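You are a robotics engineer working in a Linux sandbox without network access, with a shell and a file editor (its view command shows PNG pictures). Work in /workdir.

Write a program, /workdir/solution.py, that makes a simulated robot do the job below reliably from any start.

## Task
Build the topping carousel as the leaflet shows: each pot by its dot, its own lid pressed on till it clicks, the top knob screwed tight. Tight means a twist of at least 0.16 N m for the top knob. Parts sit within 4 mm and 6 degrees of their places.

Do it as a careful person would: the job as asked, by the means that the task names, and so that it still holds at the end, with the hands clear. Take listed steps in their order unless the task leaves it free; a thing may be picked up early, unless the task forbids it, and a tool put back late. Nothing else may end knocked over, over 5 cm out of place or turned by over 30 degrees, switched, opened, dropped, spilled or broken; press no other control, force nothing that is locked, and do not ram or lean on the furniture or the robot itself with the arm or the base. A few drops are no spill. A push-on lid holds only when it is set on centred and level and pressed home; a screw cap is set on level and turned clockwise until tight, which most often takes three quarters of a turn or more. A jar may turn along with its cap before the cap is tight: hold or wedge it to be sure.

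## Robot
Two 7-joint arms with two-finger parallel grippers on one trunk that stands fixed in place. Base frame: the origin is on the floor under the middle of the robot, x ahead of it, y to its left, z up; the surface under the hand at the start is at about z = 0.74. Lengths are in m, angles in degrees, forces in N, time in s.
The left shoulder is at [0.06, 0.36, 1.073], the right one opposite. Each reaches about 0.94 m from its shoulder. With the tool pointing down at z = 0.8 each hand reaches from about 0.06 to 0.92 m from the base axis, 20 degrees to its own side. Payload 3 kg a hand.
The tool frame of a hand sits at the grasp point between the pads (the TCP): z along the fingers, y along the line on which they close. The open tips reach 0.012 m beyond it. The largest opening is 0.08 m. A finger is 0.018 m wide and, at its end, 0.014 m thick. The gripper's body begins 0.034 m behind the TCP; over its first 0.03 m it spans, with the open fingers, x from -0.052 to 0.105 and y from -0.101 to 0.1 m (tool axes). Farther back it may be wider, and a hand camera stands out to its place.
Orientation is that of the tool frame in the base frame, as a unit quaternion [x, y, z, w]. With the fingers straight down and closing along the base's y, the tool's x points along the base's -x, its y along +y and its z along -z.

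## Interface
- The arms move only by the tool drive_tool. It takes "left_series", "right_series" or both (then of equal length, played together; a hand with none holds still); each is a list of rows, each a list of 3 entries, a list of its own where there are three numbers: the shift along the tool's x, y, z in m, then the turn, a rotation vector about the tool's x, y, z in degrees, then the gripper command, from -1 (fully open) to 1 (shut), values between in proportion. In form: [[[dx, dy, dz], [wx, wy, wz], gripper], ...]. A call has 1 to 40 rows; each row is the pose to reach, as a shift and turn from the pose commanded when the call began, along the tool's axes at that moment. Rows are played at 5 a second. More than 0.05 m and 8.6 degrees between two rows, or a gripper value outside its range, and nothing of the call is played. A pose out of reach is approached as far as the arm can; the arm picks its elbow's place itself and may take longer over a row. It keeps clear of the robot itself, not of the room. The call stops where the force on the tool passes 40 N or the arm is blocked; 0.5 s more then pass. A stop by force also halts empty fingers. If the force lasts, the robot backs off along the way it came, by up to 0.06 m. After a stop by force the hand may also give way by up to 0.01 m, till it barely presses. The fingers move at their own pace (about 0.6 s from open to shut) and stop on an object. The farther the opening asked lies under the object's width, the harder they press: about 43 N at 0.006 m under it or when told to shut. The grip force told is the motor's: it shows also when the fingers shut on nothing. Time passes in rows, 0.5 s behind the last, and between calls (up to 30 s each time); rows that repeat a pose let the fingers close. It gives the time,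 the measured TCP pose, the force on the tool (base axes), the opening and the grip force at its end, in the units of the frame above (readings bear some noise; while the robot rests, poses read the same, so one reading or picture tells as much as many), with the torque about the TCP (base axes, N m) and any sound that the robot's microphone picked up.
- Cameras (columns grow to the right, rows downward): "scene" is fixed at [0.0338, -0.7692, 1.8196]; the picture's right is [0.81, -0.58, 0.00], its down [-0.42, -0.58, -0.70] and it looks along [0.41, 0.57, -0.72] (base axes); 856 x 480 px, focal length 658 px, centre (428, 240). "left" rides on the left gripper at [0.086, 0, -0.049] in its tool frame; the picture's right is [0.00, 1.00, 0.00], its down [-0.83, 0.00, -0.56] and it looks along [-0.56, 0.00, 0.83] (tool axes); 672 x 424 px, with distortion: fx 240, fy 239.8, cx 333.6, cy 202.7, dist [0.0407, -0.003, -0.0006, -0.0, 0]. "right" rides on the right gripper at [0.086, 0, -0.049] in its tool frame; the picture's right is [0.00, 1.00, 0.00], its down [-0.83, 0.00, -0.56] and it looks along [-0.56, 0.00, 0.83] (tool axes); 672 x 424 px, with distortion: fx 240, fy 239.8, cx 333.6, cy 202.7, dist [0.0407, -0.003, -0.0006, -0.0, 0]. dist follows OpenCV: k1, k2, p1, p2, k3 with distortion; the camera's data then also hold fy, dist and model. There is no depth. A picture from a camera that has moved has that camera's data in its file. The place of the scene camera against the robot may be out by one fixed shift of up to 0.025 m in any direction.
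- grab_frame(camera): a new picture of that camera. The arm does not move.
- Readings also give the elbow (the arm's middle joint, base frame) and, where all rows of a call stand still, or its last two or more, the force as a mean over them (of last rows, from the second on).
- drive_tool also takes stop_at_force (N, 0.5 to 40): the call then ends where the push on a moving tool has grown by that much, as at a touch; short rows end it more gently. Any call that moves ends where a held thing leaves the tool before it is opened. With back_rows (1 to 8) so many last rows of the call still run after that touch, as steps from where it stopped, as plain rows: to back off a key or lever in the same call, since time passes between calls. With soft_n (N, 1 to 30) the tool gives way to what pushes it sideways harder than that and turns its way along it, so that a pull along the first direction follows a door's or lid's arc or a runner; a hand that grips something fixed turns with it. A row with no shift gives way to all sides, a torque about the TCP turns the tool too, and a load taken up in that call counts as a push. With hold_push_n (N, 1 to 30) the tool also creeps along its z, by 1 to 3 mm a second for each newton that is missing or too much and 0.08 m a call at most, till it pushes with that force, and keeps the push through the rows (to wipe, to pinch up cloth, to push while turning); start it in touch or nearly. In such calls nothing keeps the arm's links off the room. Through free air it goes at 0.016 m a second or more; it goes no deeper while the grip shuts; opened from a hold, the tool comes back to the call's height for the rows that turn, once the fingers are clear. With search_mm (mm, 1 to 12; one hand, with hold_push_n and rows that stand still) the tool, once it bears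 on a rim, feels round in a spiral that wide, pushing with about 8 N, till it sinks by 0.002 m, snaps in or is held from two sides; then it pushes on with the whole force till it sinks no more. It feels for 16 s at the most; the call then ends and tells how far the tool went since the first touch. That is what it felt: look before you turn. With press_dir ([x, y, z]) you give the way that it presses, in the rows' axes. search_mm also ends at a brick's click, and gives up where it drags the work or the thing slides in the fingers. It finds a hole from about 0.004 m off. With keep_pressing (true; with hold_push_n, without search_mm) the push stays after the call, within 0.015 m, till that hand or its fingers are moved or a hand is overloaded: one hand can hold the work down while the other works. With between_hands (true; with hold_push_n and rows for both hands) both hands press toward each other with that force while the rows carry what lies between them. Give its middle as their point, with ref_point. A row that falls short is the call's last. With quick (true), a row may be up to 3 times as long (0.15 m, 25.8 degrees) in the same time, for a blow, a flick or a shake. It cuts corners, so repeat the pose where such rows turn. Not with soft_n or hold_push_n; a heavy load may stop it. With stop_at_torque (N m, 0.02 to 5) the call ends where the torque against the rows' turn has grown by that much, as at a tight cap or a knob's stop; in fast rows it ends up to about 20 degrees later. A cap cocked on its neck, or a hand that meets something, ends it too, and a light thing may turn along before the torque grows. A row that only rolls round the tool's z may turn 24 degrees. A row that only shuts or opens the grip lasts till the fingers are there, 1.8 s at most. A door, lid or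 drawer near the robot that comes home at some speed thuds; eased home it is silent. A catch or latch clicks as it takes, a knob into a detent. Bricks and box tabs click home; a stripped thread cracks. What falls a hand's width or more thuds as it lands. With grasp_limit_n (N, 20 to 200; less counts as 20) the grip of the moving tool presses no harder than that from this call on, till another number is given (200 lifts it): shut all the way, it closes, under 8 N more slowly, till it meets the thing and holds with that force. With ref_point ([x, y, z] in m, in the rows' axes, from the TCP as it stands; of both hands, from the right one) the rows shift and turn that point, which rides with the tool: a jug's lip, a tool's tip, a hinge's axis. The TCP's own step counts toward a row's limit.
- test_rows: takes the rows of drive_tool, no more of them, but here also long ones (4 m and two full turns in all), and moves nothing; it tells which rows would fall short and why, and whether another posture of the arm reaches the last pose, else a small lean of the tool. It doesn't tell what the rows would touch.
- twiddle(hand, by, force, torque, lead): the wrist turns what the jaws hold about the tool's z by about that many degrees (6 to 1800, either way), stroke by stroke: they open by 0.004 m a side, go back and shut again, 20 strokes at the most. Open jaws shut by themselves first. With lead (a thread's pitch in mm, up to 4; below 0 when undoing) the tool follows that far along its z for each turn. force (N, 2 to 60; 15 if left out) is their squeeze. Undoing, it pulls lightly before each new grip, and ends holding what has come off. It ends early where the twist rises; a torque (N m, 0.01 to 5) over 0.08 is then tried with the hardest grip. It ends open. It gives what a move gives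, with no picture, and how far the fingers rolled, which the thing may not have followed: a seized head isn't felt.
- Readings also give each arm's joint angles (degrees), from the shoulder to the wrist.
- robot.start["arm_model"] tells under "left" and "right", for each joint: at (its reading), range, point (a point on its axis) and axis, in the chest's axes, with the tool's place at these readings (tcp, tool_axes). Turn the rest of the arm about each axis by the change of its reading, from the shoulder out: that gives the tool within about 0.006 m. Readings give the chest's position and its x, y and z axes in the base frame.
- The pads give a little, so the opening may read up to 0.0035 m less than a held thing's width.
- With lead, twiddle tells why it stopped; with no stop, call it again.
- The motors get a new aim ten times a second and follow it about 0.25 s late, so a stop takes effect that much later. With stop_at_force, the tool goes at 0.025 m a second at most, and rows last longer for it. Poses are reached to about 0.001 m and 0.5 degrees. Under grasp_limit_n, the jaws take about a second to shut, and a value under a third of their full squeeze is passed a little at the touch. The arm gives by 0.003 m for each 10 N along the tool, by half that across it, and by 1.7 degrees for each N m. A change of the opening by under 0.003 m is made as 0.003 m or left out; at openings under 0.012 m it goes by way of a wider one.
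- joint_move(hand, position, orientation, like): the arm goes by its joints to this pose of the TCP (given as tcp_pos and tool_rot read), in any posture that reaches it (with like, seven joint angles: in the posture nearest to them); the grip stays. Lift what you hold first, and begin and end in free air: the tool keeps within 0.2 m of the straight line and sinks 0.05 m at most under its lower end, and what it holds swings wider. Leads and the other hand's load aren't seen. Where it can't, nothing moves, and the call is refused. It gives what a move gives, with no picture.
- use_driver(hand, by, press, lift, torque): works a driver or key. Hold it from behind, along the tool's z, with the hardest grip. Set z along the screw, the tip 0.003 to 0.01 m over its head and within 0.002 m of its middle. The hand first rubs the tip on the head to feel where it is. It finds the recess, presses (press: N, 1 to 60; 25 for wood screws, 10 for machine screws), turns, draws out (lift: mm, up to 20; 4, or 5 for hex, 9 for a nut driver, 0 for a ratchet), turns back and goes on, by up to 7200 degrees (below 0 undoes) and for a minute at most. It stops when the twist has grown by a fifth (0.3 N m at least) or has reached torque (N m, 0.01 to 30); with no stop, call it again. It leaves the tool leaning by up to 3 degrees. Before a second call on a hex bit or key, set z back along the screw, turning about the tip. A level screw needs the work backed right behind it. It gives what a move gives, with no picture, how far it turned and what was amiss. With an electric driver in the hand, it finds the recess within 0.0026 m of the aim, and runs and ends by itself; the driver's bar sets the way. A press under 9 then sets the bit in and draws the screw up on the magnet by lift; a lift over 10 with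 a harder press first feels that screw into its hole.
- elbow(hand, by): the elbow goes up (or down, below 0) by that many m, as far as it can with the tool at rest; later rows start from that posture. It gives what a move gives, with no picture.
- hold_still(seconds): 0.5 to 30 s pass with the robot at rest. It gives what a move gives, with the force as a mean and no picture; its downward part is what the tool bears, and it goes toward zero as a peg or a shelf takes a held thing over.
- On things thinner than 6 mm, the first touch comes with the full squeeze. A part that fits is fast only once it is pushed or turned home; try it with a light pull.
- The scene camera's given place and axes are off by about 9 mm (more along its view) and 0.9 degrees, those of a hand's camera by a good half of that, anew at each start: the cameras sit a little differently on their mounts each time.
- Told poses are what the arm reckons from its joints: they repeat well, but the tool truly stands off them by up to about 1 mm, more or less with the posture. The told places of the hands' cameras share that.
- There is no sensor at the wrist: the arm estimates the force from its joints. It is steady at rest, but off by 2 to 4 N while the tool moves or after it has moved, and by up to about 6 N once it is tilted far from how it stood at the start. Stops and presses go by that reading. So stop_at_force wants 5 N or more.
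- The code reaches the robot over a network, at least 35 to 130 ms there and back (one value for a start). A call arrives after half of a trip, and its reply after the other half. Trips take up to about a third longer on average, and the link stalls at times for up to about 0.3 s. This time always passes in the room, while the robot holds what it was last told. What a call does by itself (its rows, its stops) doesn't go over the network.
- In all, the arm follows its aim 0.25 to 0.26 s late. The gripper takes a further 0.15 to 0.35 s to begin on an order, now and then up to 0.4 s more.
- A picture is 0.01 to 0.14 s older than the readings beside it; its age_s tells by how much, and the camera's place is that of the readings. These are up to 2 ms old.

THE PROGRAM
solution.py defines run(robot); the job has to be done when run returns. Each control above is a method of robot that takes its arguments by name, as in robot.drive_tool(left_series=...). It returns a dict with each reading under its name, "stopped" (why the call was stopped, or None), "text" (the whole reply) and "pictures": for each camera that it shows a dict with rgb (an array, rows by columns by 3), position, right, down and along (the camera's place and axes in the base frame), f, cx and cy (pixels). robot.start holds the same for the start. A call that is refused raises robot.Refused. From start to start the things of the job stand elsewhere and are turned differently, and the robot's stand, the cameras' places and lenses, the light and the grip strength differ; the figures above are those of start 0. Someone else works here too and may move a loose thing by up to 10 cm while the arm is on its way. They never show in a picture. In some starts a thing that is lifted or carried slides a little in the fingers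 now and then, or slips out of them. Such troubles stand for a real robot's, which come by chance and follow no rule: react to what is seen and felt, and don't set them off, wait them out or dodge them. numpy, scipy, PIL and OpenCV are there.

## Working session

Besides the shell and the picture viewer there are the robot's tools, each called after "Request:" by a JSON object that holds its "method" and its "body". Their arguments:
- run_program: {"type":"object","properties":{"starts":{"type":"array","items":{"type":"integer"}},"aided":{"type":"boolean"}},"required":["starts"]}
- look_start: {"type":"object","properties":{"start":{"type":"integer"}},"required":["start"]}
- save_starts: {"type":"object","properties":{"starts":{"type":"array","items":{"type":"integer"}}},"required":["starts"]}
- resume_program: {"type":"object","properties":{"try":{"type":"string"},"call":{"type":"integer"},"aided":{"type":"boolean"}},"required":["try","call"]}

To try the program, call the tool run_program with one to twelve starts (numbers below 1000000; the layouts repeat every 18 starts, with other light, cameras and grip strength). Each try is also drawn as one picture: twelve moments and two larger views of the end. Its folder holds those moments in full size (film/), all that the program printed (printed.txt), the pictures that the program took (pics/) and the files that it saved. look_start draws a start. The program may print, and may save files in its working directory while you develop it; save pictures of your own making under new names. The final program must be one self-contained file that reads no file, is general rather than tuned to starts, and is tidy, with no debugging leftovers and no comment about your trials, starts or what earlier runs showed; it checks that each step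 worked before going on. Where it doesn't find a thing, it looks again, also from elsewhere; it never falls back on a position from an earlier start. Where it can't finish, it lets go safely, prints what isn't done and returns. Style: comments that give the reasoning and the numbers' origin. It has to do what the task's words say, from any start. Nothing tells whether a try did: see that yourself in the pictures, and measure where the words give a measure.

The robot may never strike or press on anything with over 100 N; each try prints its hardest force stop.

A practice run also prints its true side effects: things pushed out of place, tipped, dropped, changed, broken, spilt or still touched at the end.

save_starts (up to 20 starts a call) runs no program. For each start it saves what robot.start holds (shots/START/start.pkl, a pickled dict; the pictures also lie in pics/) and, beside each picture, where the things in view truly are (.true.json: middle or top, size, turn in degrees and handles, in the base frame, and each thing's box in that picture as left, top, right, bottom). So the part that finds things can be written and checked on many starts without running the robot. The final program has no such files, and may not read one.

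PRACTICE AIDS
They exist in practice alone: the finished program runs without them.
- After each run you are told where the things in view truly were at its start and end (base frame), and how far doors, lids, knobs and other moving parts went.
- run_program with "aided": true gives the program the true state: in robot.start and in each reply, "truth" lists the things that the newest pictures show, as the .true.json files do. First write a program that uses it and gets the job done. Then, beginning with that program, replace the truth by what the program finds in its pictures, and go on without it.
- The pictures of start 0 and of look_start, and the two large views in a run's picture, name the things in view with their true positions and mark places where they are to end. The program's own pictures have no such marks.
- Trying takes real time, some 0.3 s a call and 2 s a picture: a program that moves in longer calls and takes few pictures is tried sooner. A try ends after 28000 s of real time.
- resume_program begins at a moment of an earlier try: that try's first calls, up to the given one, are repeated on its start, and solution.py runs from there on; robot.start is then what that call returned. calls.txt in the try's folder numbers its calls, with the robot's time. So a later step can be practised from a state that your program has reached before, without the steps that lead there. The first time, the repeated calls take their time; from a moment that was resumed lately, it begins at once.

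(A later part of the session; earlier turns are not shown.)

```bash
cd /workdir; cat dev/src/30_vision.py
```

```text
# ---------------------------------------------------------------------------- the hand

OPEN = 0.08
CLEARANCE = 0.016        # how much wider than a part the fingers open to pass it


def finger_boxes(width):
    """Both fingers as boxes (x, y, z from; x, y, z to): pad, slanted middle and root."""
    one = np.array([(-0.0095, 0, -0.006, 0.0095, 0.0145, 0.012),
                    (-0.0105, 0, -0.014, 0.0105, 0.020, -0.006),
                    (-0.0105, 0.008, -0.034, 0.0105, 0.025, -0.014)])
    one[:, [1, 4]] += width / 2
    return np.vstack([one, one[:, [0, 4, 2, 3, 1, 5]] * [1, -1, 1, 1, -1, 1]])


# Palm, the block opposite the camera, the camera on its stick, and the wrist.
BODY_BOXES = np.array([(-0.032, -0.102, -0.1, 0.032, 0.102, -0.034),
                       (-0.054, -0.045, -0.13, 0.0, 0.045, -0.044),
                       (0.072, -0.026, -0.09, 0.112, 0.026, -0.034),
                       (0.0, -0.02, -0.115, 0.1, 0.02, -0.08),
                       (-0.05, -0.05, -0.27, 0.05, 0.05, -0.1)])


def corners(box):
    return np.array(list(itertools.product(*box.reshape(2, 3).T)))


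# ---------------------------------------------------------------------------- seeing

# Hue (degrees), least saturation and least brightness of each colour after white balance.
# The ranges take in both a pot and its filling.
HUES = {"red": (-12, 11, 0.55, 0.2), "orange": (17, 35, 0.66, 0.5),
        "yellow": (41, 58, 0.55, 0.5), "green": (66, 150, 0.35, 0.12),
        "purple": (-105, -24, 0.27, 0.2), "brass": (30, 52, 0.55, 0.25),
        "wood": (27, 42, 0.42, 0.35)}
TABLE_TINT = np.array([1.12, 1.0, 0.82])       # the table's colour when marble shows neutral


class Camera:
    """What is learnt about a hand camera: its true seat on the mount and its tint."""

    def __init__(self, picture, tcp, tool):
        eye, axes = self.told(picture)
        self.eye_in_tool, self.axes_in_tool = (eye - tcp) @ tool, tool.T @ axes
        self.forget()

    def forget(self):
        self.shift, self.turn, self.gain = np.zeros(3), np.eye(3), np.ones(3)
        self.doubt = 0.01                      # how far the seat may still be off

    def balance(self, views):
        """Set the white balance from the strip of table in front of the trays."""
        floor = Floor(views)
        strip = (floor.x > 0.3) & (floor.x < 0.48) & (abs(floor.y - 0.15) < 0.45)
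        laid = [floor.seen(view, view.image, TABLE_Z) for view in views]
        colour = np.median(np.vstack([image[strip & (weight > 0.5)] for image, weight in laid]), 0)
        self.gain = TABLE_TINT / (colour / colour[1])
        for view in views:
            view.refresh()

    @staticmethod
    def told(picture):
        axes = np.column_stack([picture["right"], picture["down"], picture["along"]])
        return np.array(picture["position"], float), Rotation.from_matrix(axes).as_matrix()


class View:
    """A picture with the camera's place and the pose of the hand that took it."""

    def __init__(self, picture, camera, width):
        self.camera, self.width = camera, width
        self.told_eye, self.told_axes = camera.told(picture)
        self.tool = self.told_axes @ camera.axes_in_tool.T
        self.tcp = self.told_eye - self.tool @ camera.eye_in_tool
        self.focal = np.array([picture["f"], picture.get("fy", picture["f"])])
        self.centre = np.array([picture["cx"], picture["cy"]])
        self.lens = np.array(picture.get("dist", np.zeros(5)), float)
        self.image = cv2.GaussianBlur(picture["rgb"].astype(np.float32), (0, 0), 0.7)
        self.tensor = None
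        self.refresh()

    def refresh(self):
        """Take over the camera's latest calibration."""
        self.eye = self.told_eye + self.told_axes @ self.camera.shift
        self.axes = self.told_axes @ self.camera.turn
        self.paints = {}
        # The fingers, and the palm's rounded edge as it shows at the picture's border.
        self.hand = (np.vstack([finger_boxes(self.width), (-0.03, -0.1, -0.04, 0.012, 0.1, -0.034)])
                     + self.camera.doubt * np.array([-1, -1, -1, 1, 1, 1]))
        self.free = np.ones(self.image.shape[:2], np.uint8)
        for box in self.hand:
            outline = self.project(self.tcp + corners(box) @ self.tool.T)
            cv2.fillConvexPoly(self.free, cv2.convexHull(outline.round().astype(np.int32)), 0)

    def project(self, points):
        local = (points - self.eye) @ self.axes
        depth = np.maximum(local[..., 2], 1e-3)
        x, y = np.clip(local[..., 0] / depth, -3, 3), np.clip(local[..., 1] / depth, -3, 3)
        k1, k2, p1, p2, k3 = self.lens
        r2 = x * x + y * y
        bounded = np.minimum(r2, 4)            # the lens formula folds back far outside the frame
        scale = 1 + bounded * (k1 + bounded * (k2 + bounded * k3))
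        return np.stack([x * scale + 2 * p1 * x * y + p2 * (r2 + 2 * x * x),
                         y * scale + 2 * p2 * x * y + p1 * (r2 + 2 * y * y)],
                        -1) * self.focal + self.centre

    @staticmethod
    def sample(image, pixels, mode=cv2.INTER_LINEAR):
        grid = pixels.reshape(pixels.shape[0], -1, 2).astype(np.float32)
        values = cv2.remap(image, grid, None, mode)
        return values.reshape(pixels.shape[:-1] + image.shape[2:])

    def sees(self, points):
        """Which points lie in the frame and not behind the hand."""
        pixels = self.project(points)
        framed = ((pixels > 4) & (pixels < np.array(self.free.shape[::-1]) - 5)).all(1)
        eye, ray = (self.eye - self.tcp) @ self.tool, (points - self.eye) @ self.tool
        walls = (self.hand.reshape(-1, 2, 3) - eye) / (ray[:, None, None] + 1e-12)
        enters, leaves = walls.min(2).max(2), walls.max(2).min(2)
        return framed & ~((enters < np.minimum(leaves, 1)) & (leaves > 0)).any(1)

    def paint(self, colour):
        """How well each pixel matches a named colour, from 0 to 1."""
        if not self.paints:
            balanced = self.image * self.camera.gain.astype(np.float32)
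            hue, saturation, value = cv2.split(cv2.cvtColor(balanced, cv2.COLOR_RGB2HSV))
            # The cameras set their exposure themselves: brightness counts against the picture's.
            self.paints["hsv"] = wrap(hue), saturation, value / np.median(value[::4, ::4])
        if colour not in self.paints:
            hue, saturation, value = self.paints["hsv"]
            if colour == "black":
                match = ramp(value, 0.5, 0.33) * ramp(saturation, 0.6, 0.4)
            elif colour == "white":
                match = ramp(saturation, 0.22, 0.13) * ramp(value, 0.6, 0.9)
            else:
                low, high, strong, bright = HUES[colour]
                match = (ramp(hue, low - 6, low) * ramp(hue, high + 6, high)
                         * ramp(saturation, strong - 0.12, strong) * ramp(value, bright / 2, bright))
            self.paints[colour] = match.astype(np.float32)
        return self.paints[colour]

    def normals(self, points, tangents):
        pixels = self.project(points)
        along = self.project(points + 1e-4 * tangents) - pixels
        along /= np.linalg.norm(along, axis=1)[:, None] + 1e-12
        return pixels, along, along[:, ::-1] * [1, -1]

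    def find_edges(self, points, tangents, reach):
        """For each model point, how many pixels away the nearest clear edge runs."""
        pixels, along, normal = self.normals(points, tangents)
        steps = np.arange(-reach - 1, reach + 1.01, 0.5)
        probes = (pixels[:, None, None] + normal[:, None, None] * steps[:, None, None]
                  + along[:, None, None] * np.array([[-1.2], [0], [1.2]]))
        colours = self.sample(self.image, probes, cv2.INTER_CUBIC).mean(2)
        slope = np.linalg.norm(colours[:, 2:] - colours[:, :-2], axis=2)
        before, here, after, steps = slope[:, :-2], slope[:, 1:-1], slope[:, 2:], steps[2:-2]
        merit = np.where((here >= before) & (here >= after), here, 0) * np.exp(-(steps / reach) ** 2)
        best = np.arange(len(points)), merit.argmax(1)
        bend = np.minimum(before[best] - 2 * here[best] + after[best], -1e-6)
        offset = steps[best[1]] + np.clip(0.25 * (before[best] - after[best]) / bend, -0.5, 0.5)
        # The grain of these cameras makes slopes of about 2 grey levels a pixel.
        return offset, normal, ramp(here[best], 2, 7) * (merit[best] > 0)

    def edge_match(self, points, tangents, shifts):
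        """How well the picture's edges run along the model's, summed, at each shift."""
        if self.tensor is None:
            soft = cv2.GaussianBlur(self.image, (0, 0), 0.7)
            gx, gy = (cv2.Sobel(soft, cv2.CV_32F, *order, scale=0.125) for order in ((1, 0), (0, 1)))
            tensor = np.stack([(gx * gx - gy * gy).sum(2), 2 * (gx * gy).sum(2)], -1)
            self.tensor = tensor / ((gx * gx + gy * gy).sum(2) + 5 ** 2)[..., None]
        normal = self.normals(points, tangents)[2]
        doubled = np.c_[normal[:, 0] ** 2 - normal[:, 1] ** 2, 2 * normal.prod(1)]
        return (self.sample(self.tensor, self.project(points + shifts[:, None])) * doubled).sum((1, 2))


def adjust(views, things, slack, others=(), reaches=(4, 2.5, 1.5, 1.5), camera=None, yaw=0):
    """Move things until their outlines lie on the edges of the pictures.

    slack says how far they are expected to be off: along and about x, y and z, with these
    axes turned by yaw. If a camera is named, its seat on the mount is fitted as well.
    """
    spread = np.r_[slack[:3], np.radians(slack[3:])] + 1e-7
    frame = np.kron(np.eye(2), about_z(yaw))
    seat = np.diag([0.008 ** -2] * 3 + [np.radians(1) ** -2] * 3)   # as the description gives it
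    stiffness = block_diag(*[frame @ np.diag(spread ** -2) @ frame.T] * len(things),
                           *[seat] * bool(camera))
    moved = np.zeros(len(stiffness))
    for reach in reaches:
        blocks = []
        for view, (index, thing) in itertools.product(views, enumerate(things)):
            points, tangents = thing.outline(view, others)
            if len(points) < 8:
                continue
            offset, normal, weight = view.find_edges(points, tangents, reach)
            probes = view.project(points[:, None] + 1e-5 * np.vstack([np.zeros(3), np.eye(3)]))
            pull = np.einsum("nij,nj->ni", probes[:, 1:] - probes[:, :1], normal) / 1e-5
            slopes, columns = np.c_[pull, np.cross(points - thing.pos, pull)], 6 * index + np.arange(6)
            if camera:
                slopes = np.c_[slopes, -pull @ view.told_axes,
                               -np.cross(points - view.eye, pull) @ view.axes]
                columns = np.r_[columns, len(moved) - 6 + np.arange(6)]
            blocks.append((columns, slopes, offset, weight))
        step = np.zeros(len(moved))
        for _ in range(6):                     # reweighting lets stray edges drop out
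            system, load = stiffness.copy(), -stiffness @ moved
            for columns, slopes, offset, weight in blocks:
                miss = (offset - slopes @ step[columns]) / (0.4 * reach)
                weighted = slopes.T * weight / (1 + miss ** 2) ** 2
                system[np.ix_(columns, columns)] += weighted @ slopes
                load[columns] += weighted @ offset
            step = np.linalg.solve(system, load)
        moved += step
        for thing, change in zip(things, step.reshape(-1, 6)):
            thing.pos = thing.pos + change[:3]
            thing.rot = Rotation.from_rotvec(change[3:]).as_matrix() @ thing.rot
        if camera:
            camera.shift = camera.shift + step[-6:-3]
            camera.turn = camera.turn @ Rotation.from_rotvec(step[-3:]).as_matrix()
            for view in views:
                view.refresh()


def align(views, thing, span, others=(), turns=(0,), lifts=(0,), step=0.002):
    """Put a thing where, within span, its outline best meets edges."""
    line = np.arange(-span, span + 1e-6, step)
    shifts = np.array(list(itertools.product(line, line, lifts)))
    start, best = thing.rot, (-np.inf, np.zeros(3), thing.rot)
    for turn in turns:
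        thing.rot = about_z(turn) @ start
        total, count = np.zeros(len(shifts)), 0
        for view in views:
            points, tangents = thing.outline(view, others)
            if len(points) >= 8:
                every = 1 + len(points) // 160
                total += view.edge_match(points[::every], tangents[::every], shifts)
                count += len(points[::every])
        # Where the pictures can't decide, the present estimate wins.
        score = (total / (count + 10) - 0.03 * np.linalg.norm(shifts, axis=1) / span
                 - 0.001 * abs(turn))
        if score.max() > best[0]:
            best = score.max(), shifts[score.argmax()], thing.rot
    thing.pos, thing.rot = thing.pos + best[1], best[2]


def evidence(views, thing, others=()):
    """How well a thing's edges and its colour show where it is thought to be (each 0 to 1)."""
    edges, colours = [0.0, 15.0], [0.0, 3.0]   # a few points alone prove nothing
    discs = np.vstack([circle(radius * part, z)[::2, :3] for radius, z in thing.shape.core
                       for part in (0.55, 0.9)])
    for view in views:
        points, tangents = thing.outline(view, others)
        if len(points) >= 8:
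            match = view.edge_match(points, tangents, np.zeros((1, 3)))
            edges = np.add(edges, [match[0], len(points)])
        points = thing.to_base(discs)
        points = points[view.sees(points) & thing.in_the_open(points, view, others)]
        if len(points):
            match = view.sample(view.paint(thing.colour), view.project(points))
            colours = np.add(colours, [match.sum(), len(match)])
    return edges[0] / edges[1], colours[0] / colours[1]


class Floor:
    """Pictures laid onto a grid over the part of the table that the arms can reach."""

    STEP = 0.004

    def __init__(self, views):
        self.views, self.pixels = views, {}
        self.x, self.y = np.meshgrid(np.arange(0.2, 1.06, self.STEP),
                                     np.arange(-0.75, 1.1, self.STEP), indexing="ij")

    def seen(self, view, image, z):
        """A picture laid onto the level z, and where it has anything to tell."""
        if (view, z) not in self.pixels:
            pixels = view.project(np.stack([self.x, self.y, z + 0 * self.x], -1))
            # Flatter than some 35 degrees, things hide one another too much.
            steep = ramp(np.hypot(self.x - view.eye[0], self.y - view.eye[1]) / (view.eye[2] - z), 1.5, 0.8)
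            weight = view.sample(view.free, pixels) * steep
            self.pixels[view, z] = pixels.astype(np.float32), weight.astype(np.float32)
        pixels, weight = self.pixels[view, z]
        return view.sample(image, pixels), weight

    def mean(self, colour, z):
        maps = [self.seen(view, view.paint(colour), z) for view in self.views]
        return sum(m * weight for m, weight in maps) / (sum(weight for _, weight in maps) + 0.1)

    def smooth(self, values, radius, half_length=0.0, yaw=0.0):
        """The mean over a disc, or over a bar with round ends."""
        line = np.arange(-int((radius + half_length) / self.STEP), 1) * self.STEP
        x, y = np.meshgrid(*[np.r_[line, -line[-2::-1]]] * 2, indexing="ij")
        along, across = np.tensordot(about_z(-yaw)[:2, :2], [x, y], 1)
        kernel = np.hypot(np.maximum(abs(along) - half_length, 0), across) <= radius
        return cv2.filter2D(values, -1, (kernel / kernel.sum()).astype(np.float32))

    def near(self, place, radius):
        return np.hypot(self.x - place[0], self.y - place[1]) < radius

    def candidates(self, thing, level, allowed, count):
        """Places and yaws where the views show the thing's colour through its whole
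        height, and not all round it."""
        cuts = [(radius, self.mean(thing.colour, level + z)) for radius, z in thing.shape.core]
        half_length, yaws = (TIER_WELL, range(0, 180, 15)) if thing.kind == "tier" else (0, [0])
        scores = []
        for yaw in yaws:
            inside = [self.smooth(cut, radius, half_length, yaw) for radius, cut in cuts]
            round_about = self.smooth(cuts[-1][1], cuts[-1][0] + 0.025, half_length, yaw)
            scores.append((np.mean(inside, 0) + np.min(inside, 0)) / 2 - 0.7 * round_about)
        score, found = np.max(scores, 0) * allowed, []
        while len(found) < count and score.max() > 0.05:
            best = np.unravel_index(score.argmax(), score.shape)
            place = np.array([self.x[best], self.y[best], level])
            found.append((place, yaws[np.argmax([layer[best] for layer in scores])]))
            score[self.near(place, 0.03)] = 0
        return found
```

```bash
cd /workdir; cat dev/src/40_arm.py dev/src/50_table.py
```

```text
# ---------------------------------------------------------------------------- moving

class Chain:
    """An arm's joints, to judge poses before the arm is sent there."""

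    def __init__(self, model, chest):
        self.at, self.range = np.radians(model["at"]), np.array(model["range"], float)
        self.points = np.array(model["point"]) + chest
        self.axes = np.array(model["axis"]) / np.linalg.norm(model["axis"], axis=1)[:, None]
        self.cross = np.cross(np.eye(3), self.axes[:, None])
        self.tcp = np.array(model["tcp"]) + chest
        self.tool = Rotation.from_matrix(np.transpose(model["tool_axes"])).as_matrix()
        self.shoulder, self.sense = self.points[0], -np.sign(self.axes[0, 2])

    def forward(self, angles):
        turn, shift = np.tile(np.eye(3), (len(angles), 1, 1)), np.zeros((len(angles), 3))
        points, axes = [], []
        for point, axis, cross, angle in zip(self.points, self.axes, self.cross, (angles - self.at).T):
            points.append(turn @ point + shift)
            axes.append(turn @ axis)
            angle = angle[:, None, None]
            turn = turn @ (np.eye(3) + np.sin(angle) * cross + (1 - np.cos(angle)) * (cross @ cross))
            shift = points[-1] - turn @ point
        return turn @ self.tcp + shift, turn @ self.tool, np.stack(points, 1), np.stack(axes, 1)

    def solve(self, tcps, yaws, tools):
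        """How strained the arm is at each pose (infinite if out of reach), and where its
        joints lie. The elbow is kept up, which is how the arm carries it."""
        azimuth = np.arctan2(*(tcps - self.shoulder).T[1::-1])
        angles = np.tile(np.radians([0, 30, 0, 110, 0, 50, 0]), (len(tcps), 1))
        angles[:, 0], angles[:, 6] = -self.sense * azimuth, self.sense * (np.radians(yaws) - azimuth)
        for damping in [1e-3] * 7 + [3e-5] * 7:
            tcp, tool, points, axes = self.forward(angles)
            # A radian counts as 0.2 m, the length of hand and wrist.
            twist = Rotation.from_matrix(tools @ tool.transpose(0, 2, 1)).as_rotvec()
            error = np.c_[tcps - tcp, 0.2 * twist]
            slopes = np.concatenate([np.cross(axes, tcp[:, None] - points), 0.2 * axes], 2)
            slopes[:, 2] = 0
            normal = slopes.transpose(0, 2, 1) @ slopes + damping * np.eye(6)
            change = (slopes @ np.linalg.solve(normal, error[..., None]))[..., 0]
            angles += change / np.maximum(1, abs(change).max(1) / 0.4)[:, None]
            angles[:, 3] = np.maximum(angles[:, 3], np.radians(28))
        angles = np.degrees(angles)
        # The controller stops stretching at an elbow of 33 degrees; the other margins allow
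        # for its picking a slightly different posture.
        limits = self.range + np.array([[20], [10], [0], [31], [20], [15], [22]]) * [1, -1]
        spare = np.minimum(angles - limits[:, 0], limits[:, 1] - angles)
        strain = (ramp(spare, 25, 0) ** 2).sum(1)
        feasible = (np.linalg.norm(error, axis=1) < 0.002) & (spare > 0).all(1)
        return np.where(feasible, strain, np.inf), points


class Arm:
    """One arm. Rows count from the pose last commanded, which no reply tells, so it is
    tracked here as the aim."""

    def __init__(self, robot, side):
        self.robot, self.side = robot, side
        self.chain = Chain(robot.start["arm_model"][side], np.array(robot.start["chest position"]))
        self.heard, self.parked = "", False
        self.held = self.hold = None           # a thing, and its place and axes in the tool frame
        self.read(robot.start)
        self.aim, self.aim_tool, self.opening = self.tcp, self.tool, OPEN
        picture = robot.start["pictures"].get(side) or self.picture()
        self.camera = Camera(picture, self.tcp, self.tool)

    def read(self, reply):
        self.tcp = np.array(reply[f"{self.side}_tcp_pos"])
        self.tool = Rotation.from_quat(reply[f"{self.side}_tool_rot"]).as_matrix()
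        self.width = reply[f"{self.side}_width"]
        self.force = np.array(reply[f"{self.side}_contact_force"])
        self.joints = reply[f"{self.side}_joint angles"]
        self.heard += str(reply.get("heard") or "")
        if self.held:
            self.held.pos = self.tcp + self.tool @ self.hold[0]
            self.held.rot = self.tool @ self.hold[1]

    def take(self, thing):
        """From now on the thing rides with the tool, as it lies now."""
        self.held, self.hold = thing, ((thing.pos - self.tcp) @ self.tool, self.tool.T @ thing.rot)

    def tcp_for(self, place, tool=None):
        """Where the TCP has to be to put the held thing's underside at this place."""
        return place - (self.aim_tool if tool is None else tool) @ self.hold[0]

    def picture(self):
        return self.robot.grab_frame(camera=self.side)["pictures"][self.side]

    def look(self):
        return View(self.picture(), self.camera, self.width)

    def angles(self):
        """Yaw and pitch of the aim. The yaw counts on past 180 as the last joint does."""
        rough = bearing(self.aim - self.chain.shoulder) + self.chain.sense * self.joints[6]
        yaw = rough + wrap(bearing(self.aim_tool[:, 1]) - 90 - rough)
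        return yaw, np.degrees(np.arcsin(self.aim_tool[:, 2] @ heading(yaw)))

    def rows(self, places, tools):
        turns = Rotation.from_matrix(self.aim_tool.T @ tools).as_rotvec(degrees=True)
        grip = float(np.clip(1 - 2 * self.opening / OPEN, -1, 1))
        return {f"{self.side}_series": [[shift.tolist(), turn.tolist(), grip] for shift, turn
                                        in zip((places - self.aim) @ self.aim_tool, turns)]}

    def move(self, place=None, yaw=None, pitch=None, opening=None, step=0.045, rest=0, **options):
        """Go in a straight line, then stay for some rows. True if a touch ended the move."""
        start, origin = np.array([*self.aim, *self.angles()]), self.aim
        goal = start.copy()
        for part, value in ((slice(3), place), (3, yaw), (4, pitch)):
            goal[part] = start[part] if value is None else value
        self.opening = self.opening if opening is None else opening
        self.parked = False
        way = goal - start
        # A row may turn 8.6 degrees; 7 leaves room to take out a small sideways lean.
        count = int(max(np.linalg.norm(way[:3]) / step, np.linalg.norm(way[3:]) / 7)) + 1
        poses = start + np.minimum(np.arange(1, count + rest + 1) / count, 1)[:, None] * way
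        # A call takes 40 rows, and its turns have to stay under half a turn.
        calls = int(max(len(poses) / 40.01, np.linalg.norm(way[3:]) / 160)) + 1
        for part in np.array_split(poses, calls):
            tools = tool_rotation(part[:, 3], part[:, 4])
            reply = self.robot.drive_tool(**self.rows(part[:, :3], tools), **options)
            self.read(reply)
            self.aim, self.aim_tool = part[-1, :3], tools[-1]
            note(self, reply, goal, options)  # DBG
            stopped = reply["stopped"]
            if stopped and "row's line" in stopped:
                along = way[:3] / (np.linalg.norm(way[:3]) + 1e-9)
                self.aim = origin + along * (along @ (self.tcp - origin))
            elif stopped or "out of reach" in reply["text"] or "search_mm" in options:
                self.aim, self.aim_tool = self.tcp, self.tool
            else:
                self.follow_reading()
            self.check_hold()
            if "out of reach" in reply["text"]:
                raise Trouble("a pose was out of reach")
            if stopped and not options:
                raise Trouble(stopped)
            if stopped:
                return True
        return False

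    def check_hold(self):
        if self.held and self.width < self.held.shape.width - 0.006:
            self.held.doubted, self.held = True, None
            raise Trouble("it slipped out of the fingers")

    def follow_reading(self):
        """The tool scatters by 0.5 mm about the commanded pose, so a reading corrects the aim
        only in part, unless they differ by much more, as they do after a push."""
        gap = self.tcp - self.aim
        turn = Rotation.from_matrix(self.tool @ self.aim_tool.T).as_rotvec()
        self.aim = self.aim + gap * (1 if np.linalg.norm(gap) > 0.003 else 0.15)
        turn *= 1 if np.linalg.norm(turn) > np.radians(2) else 0.15
        self.aim_tool = Rotation.from_rotvec(turn).as_matrix() @ self.aim_tool

    def lower(self, z, step=0.0015, force=6):
        """Lower the held thing's underside to z, or till it touches. Contacts are stiff
        (3.3 N a mm) and a stop comes 0.3 s late, hence the short steps."""
        return self.move(self.tcp_for(at_height(self.aim + self.aim_tool @ self.hold[0], z)),
                         step=step, stop_at_force=force)

    def rise(self, by):
        self.move(self.aim + by * UP, step=0.025, rest=1)

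    def let_go(self):
        """Open no wider than it takes: the neighbours are close."""
        thing, self.held = self.held, None
        self.move(opening=thing.shape.width + CLEARANCE, rest=2)

    def can_follow(self, poses):
        """Ask the robot whether it reaches these poses (x, y, z, yaw, pitch) in turn."""
        poses, fine = [np.array([*self.aim, *self.angles()]), *np.array(poses)], []
        for start, goal in itertools.pairwise(poses):
            count = int(abs(goal - start)[3:].max() / 60) + 1
            fine += [start + (goal - start) * (i + 1) / count for i in range(count)]
        fine = np.array(fine)
        reply = self.robot.test_rows(**self.rows(fine[:, :3], tool_rotation(fine[:, 3], fine[:, 4])))
        note("test", poses[1:], reply["text"])  # DBG
        return "fall short" not in reply["text"]


# ---------------------------------------------------------------------------- the table

LEAFLET_HEIGHT, LEAFLET_LEAN = 0.27, 0.52      # it goes back 0.52 m for each m up
YAW_STEP = 10                                  # grips are chosen among yaws this far apart
STANDING = (0.004, 0.004, 0.0015, 0, 0, 0)     # slack of a thing that stands on a known level
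SPINDLE_TIP = TABLE_Z + SHAPES["foot"].height
# Height above the table of each part that goes on the spindle: the parts below it, added up.
STACK = {"ring": 0.024, "turntable": 0.036, "spacer": 0.076, "tier": 0.136, "knob": 0.166}


class Table:
    """The parts, and the room that there is between them."""

    def __init__(self):
        kinds = [("foot", "white"), ("ring", "black"), ("turntable", "wood"), ("spacer", "black"),
                 ("tier", "wood"), ("knob", "brass"), ("bottle", "green"), ("bottle", "red"),
                 *itertools.product(("pot", "lid"), DOTS)]
        self.things = [Thing(kind, colour) for kind, colour in kinds]
        self["foot"].done = True               # it stays where it stands
        self.trays = []                        # the corners of each
        self.fixed = np.zeros((0, 3))          # points on the trays' rims and on the leaflet
        self.left_end = self.far_end = np.inf  # there are walls beyond these
        self.floor = self.open_top = self.bare = self.first_yaw = None

    def __getitem__(self, name):
        return next(thing for thing in self.things if thing.name == name)

    def known(self):
        return [thing for thing in self.things if thing.pos is not None]

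    def level(self, place):
        on_tray = any(cv2.pointPolygonTest(tray, (float(place[0]), float(place[1])), False) > 0
                      for tray in self.trays)
        return TABLE_Z + TRAY_FLOOR * on_tray

    def base(self):
        """The part of the carousel that shows best where it stands and how it is turned."""
        return self["turntable" if self["turntable"].done else "foot"]

    def seat(self, thing):
        """The part that a thing goes onto, the thing's place there, and the height of the
        rim or tip that it has to get past."""
        if thing.kind == "pot":
            guide = self["turntable"]
            well = WELL_CIRCLE * heading(60 * DOTS.index(thing.colour))
            return guide, guide.to_base(well + 0.0045 * UP), guide.pos[2] + 0.014
        if thing.kind == "lid":
            guide = self[f"{thing.colour} pot"]
            return guide, guide.pos + 0.0323 * UP, guide.top
        if thing.kind == "bottle":
            # The leaflet has the red bottle over the orange pot, the green one over the red pot.
            guide = self["tier"]
            side = np.sign(guide.rot[:, 0] @ self["turntable"].rot[:, 0])
            side *= 1 if thing.colour == "red" else -1
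            return guide, guide.to_base([side * TIER_WELL, 0, 0.003]), guide.pos[2] + 0.014
        guide = self["tier"] if thing.kind == "knob" else self.base()
        return guide, at_height(guide.pos, TABLE_Z + STACK[thing.kind]), SPINDLE_TIP

    def turn_due(self, thing):
        """By how much a thing has to be turned on its way, and after what angle that repeats."""
        if thing.kind == "tier":               # it lies along the line from orange to red
            return self["turntable"].yaw - thing.yaw, 180
        if thing.kind == "turntable":          # it lay as the leaflet draws it
            return self.first_yaw - thing.yaw, 360
        return 0, YAW_STEP

    def read_room(self, views):
        """Find the table's ends, the trays and the leaflet."""
        floor = self.floor = Floor(views)
        laid = [floor.seen(view, np.log(view.image * view.camera.gain + 1), TABLE_Z) for view in views]

        # The table's grain runs along y and stripes it every 0.02 m; walls and floor have none.
        grain = np.zeros(floor.x.shape, np.float32)
        for shade, weight in laid:
            fine, coarse = (cv2.GaussianBlur(np.float32(shade.mean(2)), (0, 0), sigmaX=2, sigmaY=blur)
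                            for blur in (0.6, 2.0))
            whole = cv2.erode(np.float32(weight > 0.5), np.ones((9, 9)))
            grain = np.maximum(grain, cv2.medianBlur(abs(fine - coarse), 5) * whole)
        grained = floor.smooth(np.float32(grain > 0.007), 0.012) > 0.5
        across = grained[(floor.x[:, 0] > 0.3) & (floor.x[:, 0] < 0.65)].mean(0) > 0.6
        right_end, self.left_end = np.percentile(floor.y[0, across], [0, 100])
        self.open_top = (floor.y > right_end) & (floor.y < self.left_end) & (floor.x > 0.25)

        # The logarithm of blue over red is about -0.3 to -0.7 on the table, above 0 on a tray.
        cool = (sum((shade[..., 2] - shade[..., 0]) * weight for shade, weight in laid)
                - 0.1) / (sum(weight for _, weight in laid) + 0.1)
        slate = (cool > -0.12) & self.open_top & (floor.x < self["turntable"].pos[0] + 0.215)
        if self["foot"].pos is not None:
            slate &= ~floor.near(self["foot"].pos, 0.11)
        fixed = [np.zeros((0, 3))]
        for patch in self.patches(floor, slate, 0.012):
            middle, size, angle = cv2.minAreaRect(patch)
            if min(size) > 0.25:               # both trays are about 0.32 m square
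                self.trays.append(cv2.boxPoints((middle, size, angle)))
                rim = cv2.boxPoints((middle, np.subtract(size, 0.006), angle))
                fixed += [np.c_[np.linspace(a, b, 40), np.full(40, TABLE_Z + TRAY_RIM)]
                          for a, b in zip(rim, np.roll(rim, 1, 0))]

        # The leaflet stands behind the trays, 0.2 to 0.4 cooler than the table beside it.
        behind = floor.x > max(tray[:, 0].max() for tray in self.trays) if self.trays else floor.x > 0.8
        paper = (cool > np.median(cool[:, across], 1)[:, None] + 0.16) & behind & self.open_top
        self.far_end = floor.x.max()
        for patch in self.patches(floor, paper, 0.02):
            front = np.percentile(patch[:, 0], 1)
            low, high = np.percentile(patch[patch[:, 0] < front + 0.03, 1], [0, 100])
            y, rise = np.meshgrid(np.arange(low - 0.01, high + 0.02, 0.012),
                                  np.arange(0, LEAFLET_HEIGHT, 0.012))
            fixed.append(np.c_[front + LEAFLET_LEAN * rise.ravel(), y.ravel(), TABLE_Z + rise.ravel()])
            self.open_top &= ~((floor.x > front) & (floor.y > low) & (floor.y < high))
            self.far_end = front + LEAFLET_LEAN * LEAFLET_HEIGHT + 0.02
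            note("leaflet", front, low, high)  # DBG
        self.fixed = np.vstack(fixed)
        off_trays = np.ones(floor.x.shape, np.uint8)
        for tray in self.trays:
            cells = (tray - [floor.x[0, 0], floor.y[0, 0]])[:, ::-1] / floor.STEP
            cv2.fillConvexPoly(off_trays, cells.round().astype(np.int32), 0)
        top = off_trays * self.open_top * (floor.x < self.far_end - 0.05)
        self.bare = floor.STEP * cv2.distanceTransform(np.uint8(top), cv2.DIST_L2, 5)
        self.maps = slate, paper  # DBG
        note("room", right_end, self.left_end, self.far_end, [np.round(cv2.minAreaRect(tray)[0] + cv2.minAreaRect(tray)[1], 3) for tray in self.trays])  # DBG

    @staticmethod
    def patches(floor, mask, least_area):
        joined = cv2.morphologyEx(np.uint8(mask), cv2.MORPH_CLOSE, np.ones((5, 5)))
        count, labels = cv2.connectedComponents(joined)
        patches = [np.float32(np.c_[floor.x[labels == i], floor.y[labels == i]]) for i in range(1, count)]
        return [patch for patch in patches if len(patch) * floor.STEP ** 2 > least_area]

    def confirm(self, views, thing, span, slack=None, turns=(0,), lifts=(0,)):
        """Fit a thing that should be about where it was last known. False if it is not there."""
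        before = thing.pos, thing.rot
        align(views, thing, span, self.known(), turns, lifts, step=max(0.0015, span / 25))
        adjust(views, [thing], slack or self.slack(thing), self.known())
        edges, colour = evidence(views, thing, self.known())
        note("confirm", thing.name, thing.pos, ((thing.pos - before[0]) * 1000).round(1), "yaw %.1f tilt %.1f e %.2f c %.2f" % (thing.yaw, thing.tilt, edges, colour))  # DBG
        if edges > (0.22 if colour > 0.3 else 0.4):     # colours fade in the hand's shadow
            thing.doubted = False
            return True
        thing.pos, thing.rot = before
        return False

    def confirm_base(self, views):
        """Follow the carousel: its turntable spins at a touch, and the whole may be moved."""
        base = self.base()
        pos, rot = base.pos, base.rot
        spins = base.kind == "turntable"
        slack = (0.004, 0.004, 0, 0, 0, 5 * spins)
        for span, turns in ((0.005, range(-6, 7, 2)), (0.11, range(-30, 30, 4))):
            if self.confirm(views, base, span, slack, turns if spins else (0,)):
                break
        else:
            return False
        if spins:
            self.read_dots(views)
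        turn = base.rot @ rot.T
        for thing in self.known():
            if thing.done and thing is not base:
                thing.pos, thing.rot = base.pos + turn @ (thing.pos - pos), turn @ thing.rot
        return True

    def watch(self, view, skip=()):
        """Mark loose things that lie in plain view and yet show neither edges nor colour there."""
        for thing in self.known():
            steep = apart(view.eye, thing.pos) < 1.5 * (view.eye[2] - thing.top)
            if steep and not thing.done and thing not in skip and thing.in_plain_view(view, self.known()):
                if max(evidence([view], thing, self.known())) < 0.22:
                    note("doubt", thing.name, evidence([view], thing, self.known()))  # DBG
                    thing.doubted = True

    def search(self, views, things):
        """Find things whose places are not known, anywhere that the views show."""
        floor, trials = Floor(views), []
        for thing in things:
            thing.pos = None
        allowed = np.ones(floor.x.shape, bool) if self.open_top is None else self.open_top.copy()
        for other in self.known():
            for x, y, radius, _, _ in other.cylinders():
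                allowed &= ~floor.near((x, y), radius + 0.004)
        for thing in things:
            for place, yaw in floor.candidates(thing, TABLE_Z + TRAY_FLOOR / 2, allowed, 6):
                trial = Thing(thing.kind, thing.colour)
                trial.pos, trial.rot = at_height(place, self.level(place)), about_z(yaw)
                near = [view for view in views if apart(view.eye, place) < 1.2 * (view.eye[2] - TABLE_Z)]
                turns = {"tier": range(-9, 10, 3), "turntable": range(0, 60, 4)}.get(thing.kind, [0])
                align(near, trial, 0.009, self.known(), turns, step=0.003)
                align(near, trial, 0.002, self.known(), step=0.001)
                edges, colour = evidence(near, trial, self.known())
                note("  trial", thing.name, trial.pos, "e %.2f c %.2f" % (edges, colour))  # DBG
                if edges > 0.22 and colour > 0.3:
                    trials.append((edges * np.sqrt(colour), thing, trial, near))
        for _, thing, trial, near in sorted(trials, key=lambda entry: -entry[0]):
            clash = any(apart(other.pos, trial.pos) < 0.8 * (other.shape.profile[0, 0] + trial.shape.profile[0, 0])
                        for other in self.known())
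            if thing.pos is None and not clash:
                thing.pos, thing.rot, thing.doubted = trial.pos, trial.rot, False
                adjust(near, [thing], self.slack(thing), self.known(), reaches=(2.5, 1.5))
                if thing.kind == "turntable":
                    self.read_dots(near)
                note("found", thing.name, thing.pos, thing.yaw, _)  # DBG

    @staticmethod
    def slack(thing):
        return (*STANDING[:5], 5) if thing.kind in ("tier", "turntable") else STANDING

    def read_dots(self, views):
        """The turntable's outline repeats every 60 degrees; the dots' colours tell its yaw."""
        turntable = self["turntable"]
        dots = turntable.to_base([DOT_CIRCLE * heading(60 * i) + 0.014 * UP for i in range(6)])
        votes = np.zeros((6, 6))
        for view in views:
            shown = view.sees(dots) & turntable.in_the_open(dots, view, self.known())
            votes += [view.sample(view.paint(colour), view.project(dots)) * shown for colour in DOTS]
        scores = [np.trace(np.roll(votes, -steps, 1)) for steps in range(6)]
        note("dots", np.round(scores, 1))  # DBG
        if max(scores) > scores[0] + 1:
            turntable.rot = about_z(60 * np.argmax(scores)) @ turntable.rot

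    def judge(self, arm, poses, width, skip=(), load=None):
        """For poses (x, y, z, yaw, pitch): the arm's strain and the least gap to anything.

        load is a held thing and how far its underside hangs below the TCP.
        """
        tcps, tools = poses[:, :3], tool_rotation(poses[:, 3], poses[:, 4])
        strain, joints = arm.chain.solve(tcps, poses[:, 3], tools)
        points = np.vstack([self.fixed, *(thing.to_base(SKINS[thing.kind]) for thing in self.known()
                                          if thing not in skip)])
        boxes = np.vstack([finger_boxes(width), BODY_BOXES])
        middles, halves = (boxes[:, 3:] + boxes[:, :3]) / 2, (boxes[:, 3:] - boxes[:, :3]) / 2
        body = np.vstack([corners(box) for box in BODY_BOXES])
        gaps = np.zeros(len(poses))
        for i in np.flatnonzero(np.isfinite(strain)):
            tcp, tool = tcps[i], tools[i]
            # Balls round the last joint, the wrist and the forearm.
            balls = np.vstack([joints[i, 6], np.linspace(joints[i, 4], joints[i, 3], 6)])
            radii = np.array([0.06] + [0.08] * 6)
            hull = tcp + body @ tool.T
            gap = [0.05, hull[:, 2].min() - TABLE_Z,
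                   self.left_end + 0.015 - max(hull[:, 1].max(), (balls[:, 1] + radii).max()),
                   self.far_end - max(hull[:, 0].max(), (balls[:, 0] + radii).max())]
            high = points[points[:, 2] > min(hull[:, 2].min(), tcp[2] - 0.015) - 0.05]
            near = high[np.linalg.norm(high - tcp + 0.1 * tool[:, 2], axis=1) < 0.22]
            if len(near):
                outside = np.maximum(abs(((near - tcp) @ tool)[:, None] - middles) - halves, 0)
                gap.append(np.sqrt((outside ** 2).sum(2).min()))
            high = high[high[:, 2] > balls[:, 2].min() - 0.13]
            if len(high):
                gap.append((np.linalg.norm(high[:, None] - balls, axis=2) - radii).min())
            if load:
                thing, under = load
                sideways = np.hypot(*(points - tcp).T[:2]) - thing.shape.radius
                below = tcp[2] - under - points[:, 2]
                gap.append(np.hypot(np.maximum(sideways, 0), np.maximum(below, 0)).min())
            gaps[i] = min(gap)
        return strain, gaps

    def free_spots(self, thing, wish):
        """Bare places with room for the thing and the fingers, those near the wish first."""
        spots = np.c_[self.floor.x[::5, ::5].ravel(), self.floor.y[::5, ::5].ravel()]
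        spots = spots[self.bare[::5, ::5].ravel() > min(thing.shape.radius + 0.04, 0.125)]
        others = np.vstack([other.cylinders() for other in self.known() if other is not thing])
        room = (np.linalg.norm(spots[:, None] - others[:, :2], axis=2) - others[:, 2]).min(1)
        room -= thing.shape.radius
        cost = np.linalg.norm(spots - wish, axis=1) - 2 * np.minimum(room, 0.1)
        cost[room < 0.03] = np.inf
        found = []
        while len(found) < 8 and np.isfinite(cost).any():
            found.append(at_height(spots[cost.argmin()], TABLE_Z))
            cost[np.linalg.norm(spots - found[-1][:2], axis=1) < 0.07] = np.inf
        return found
```

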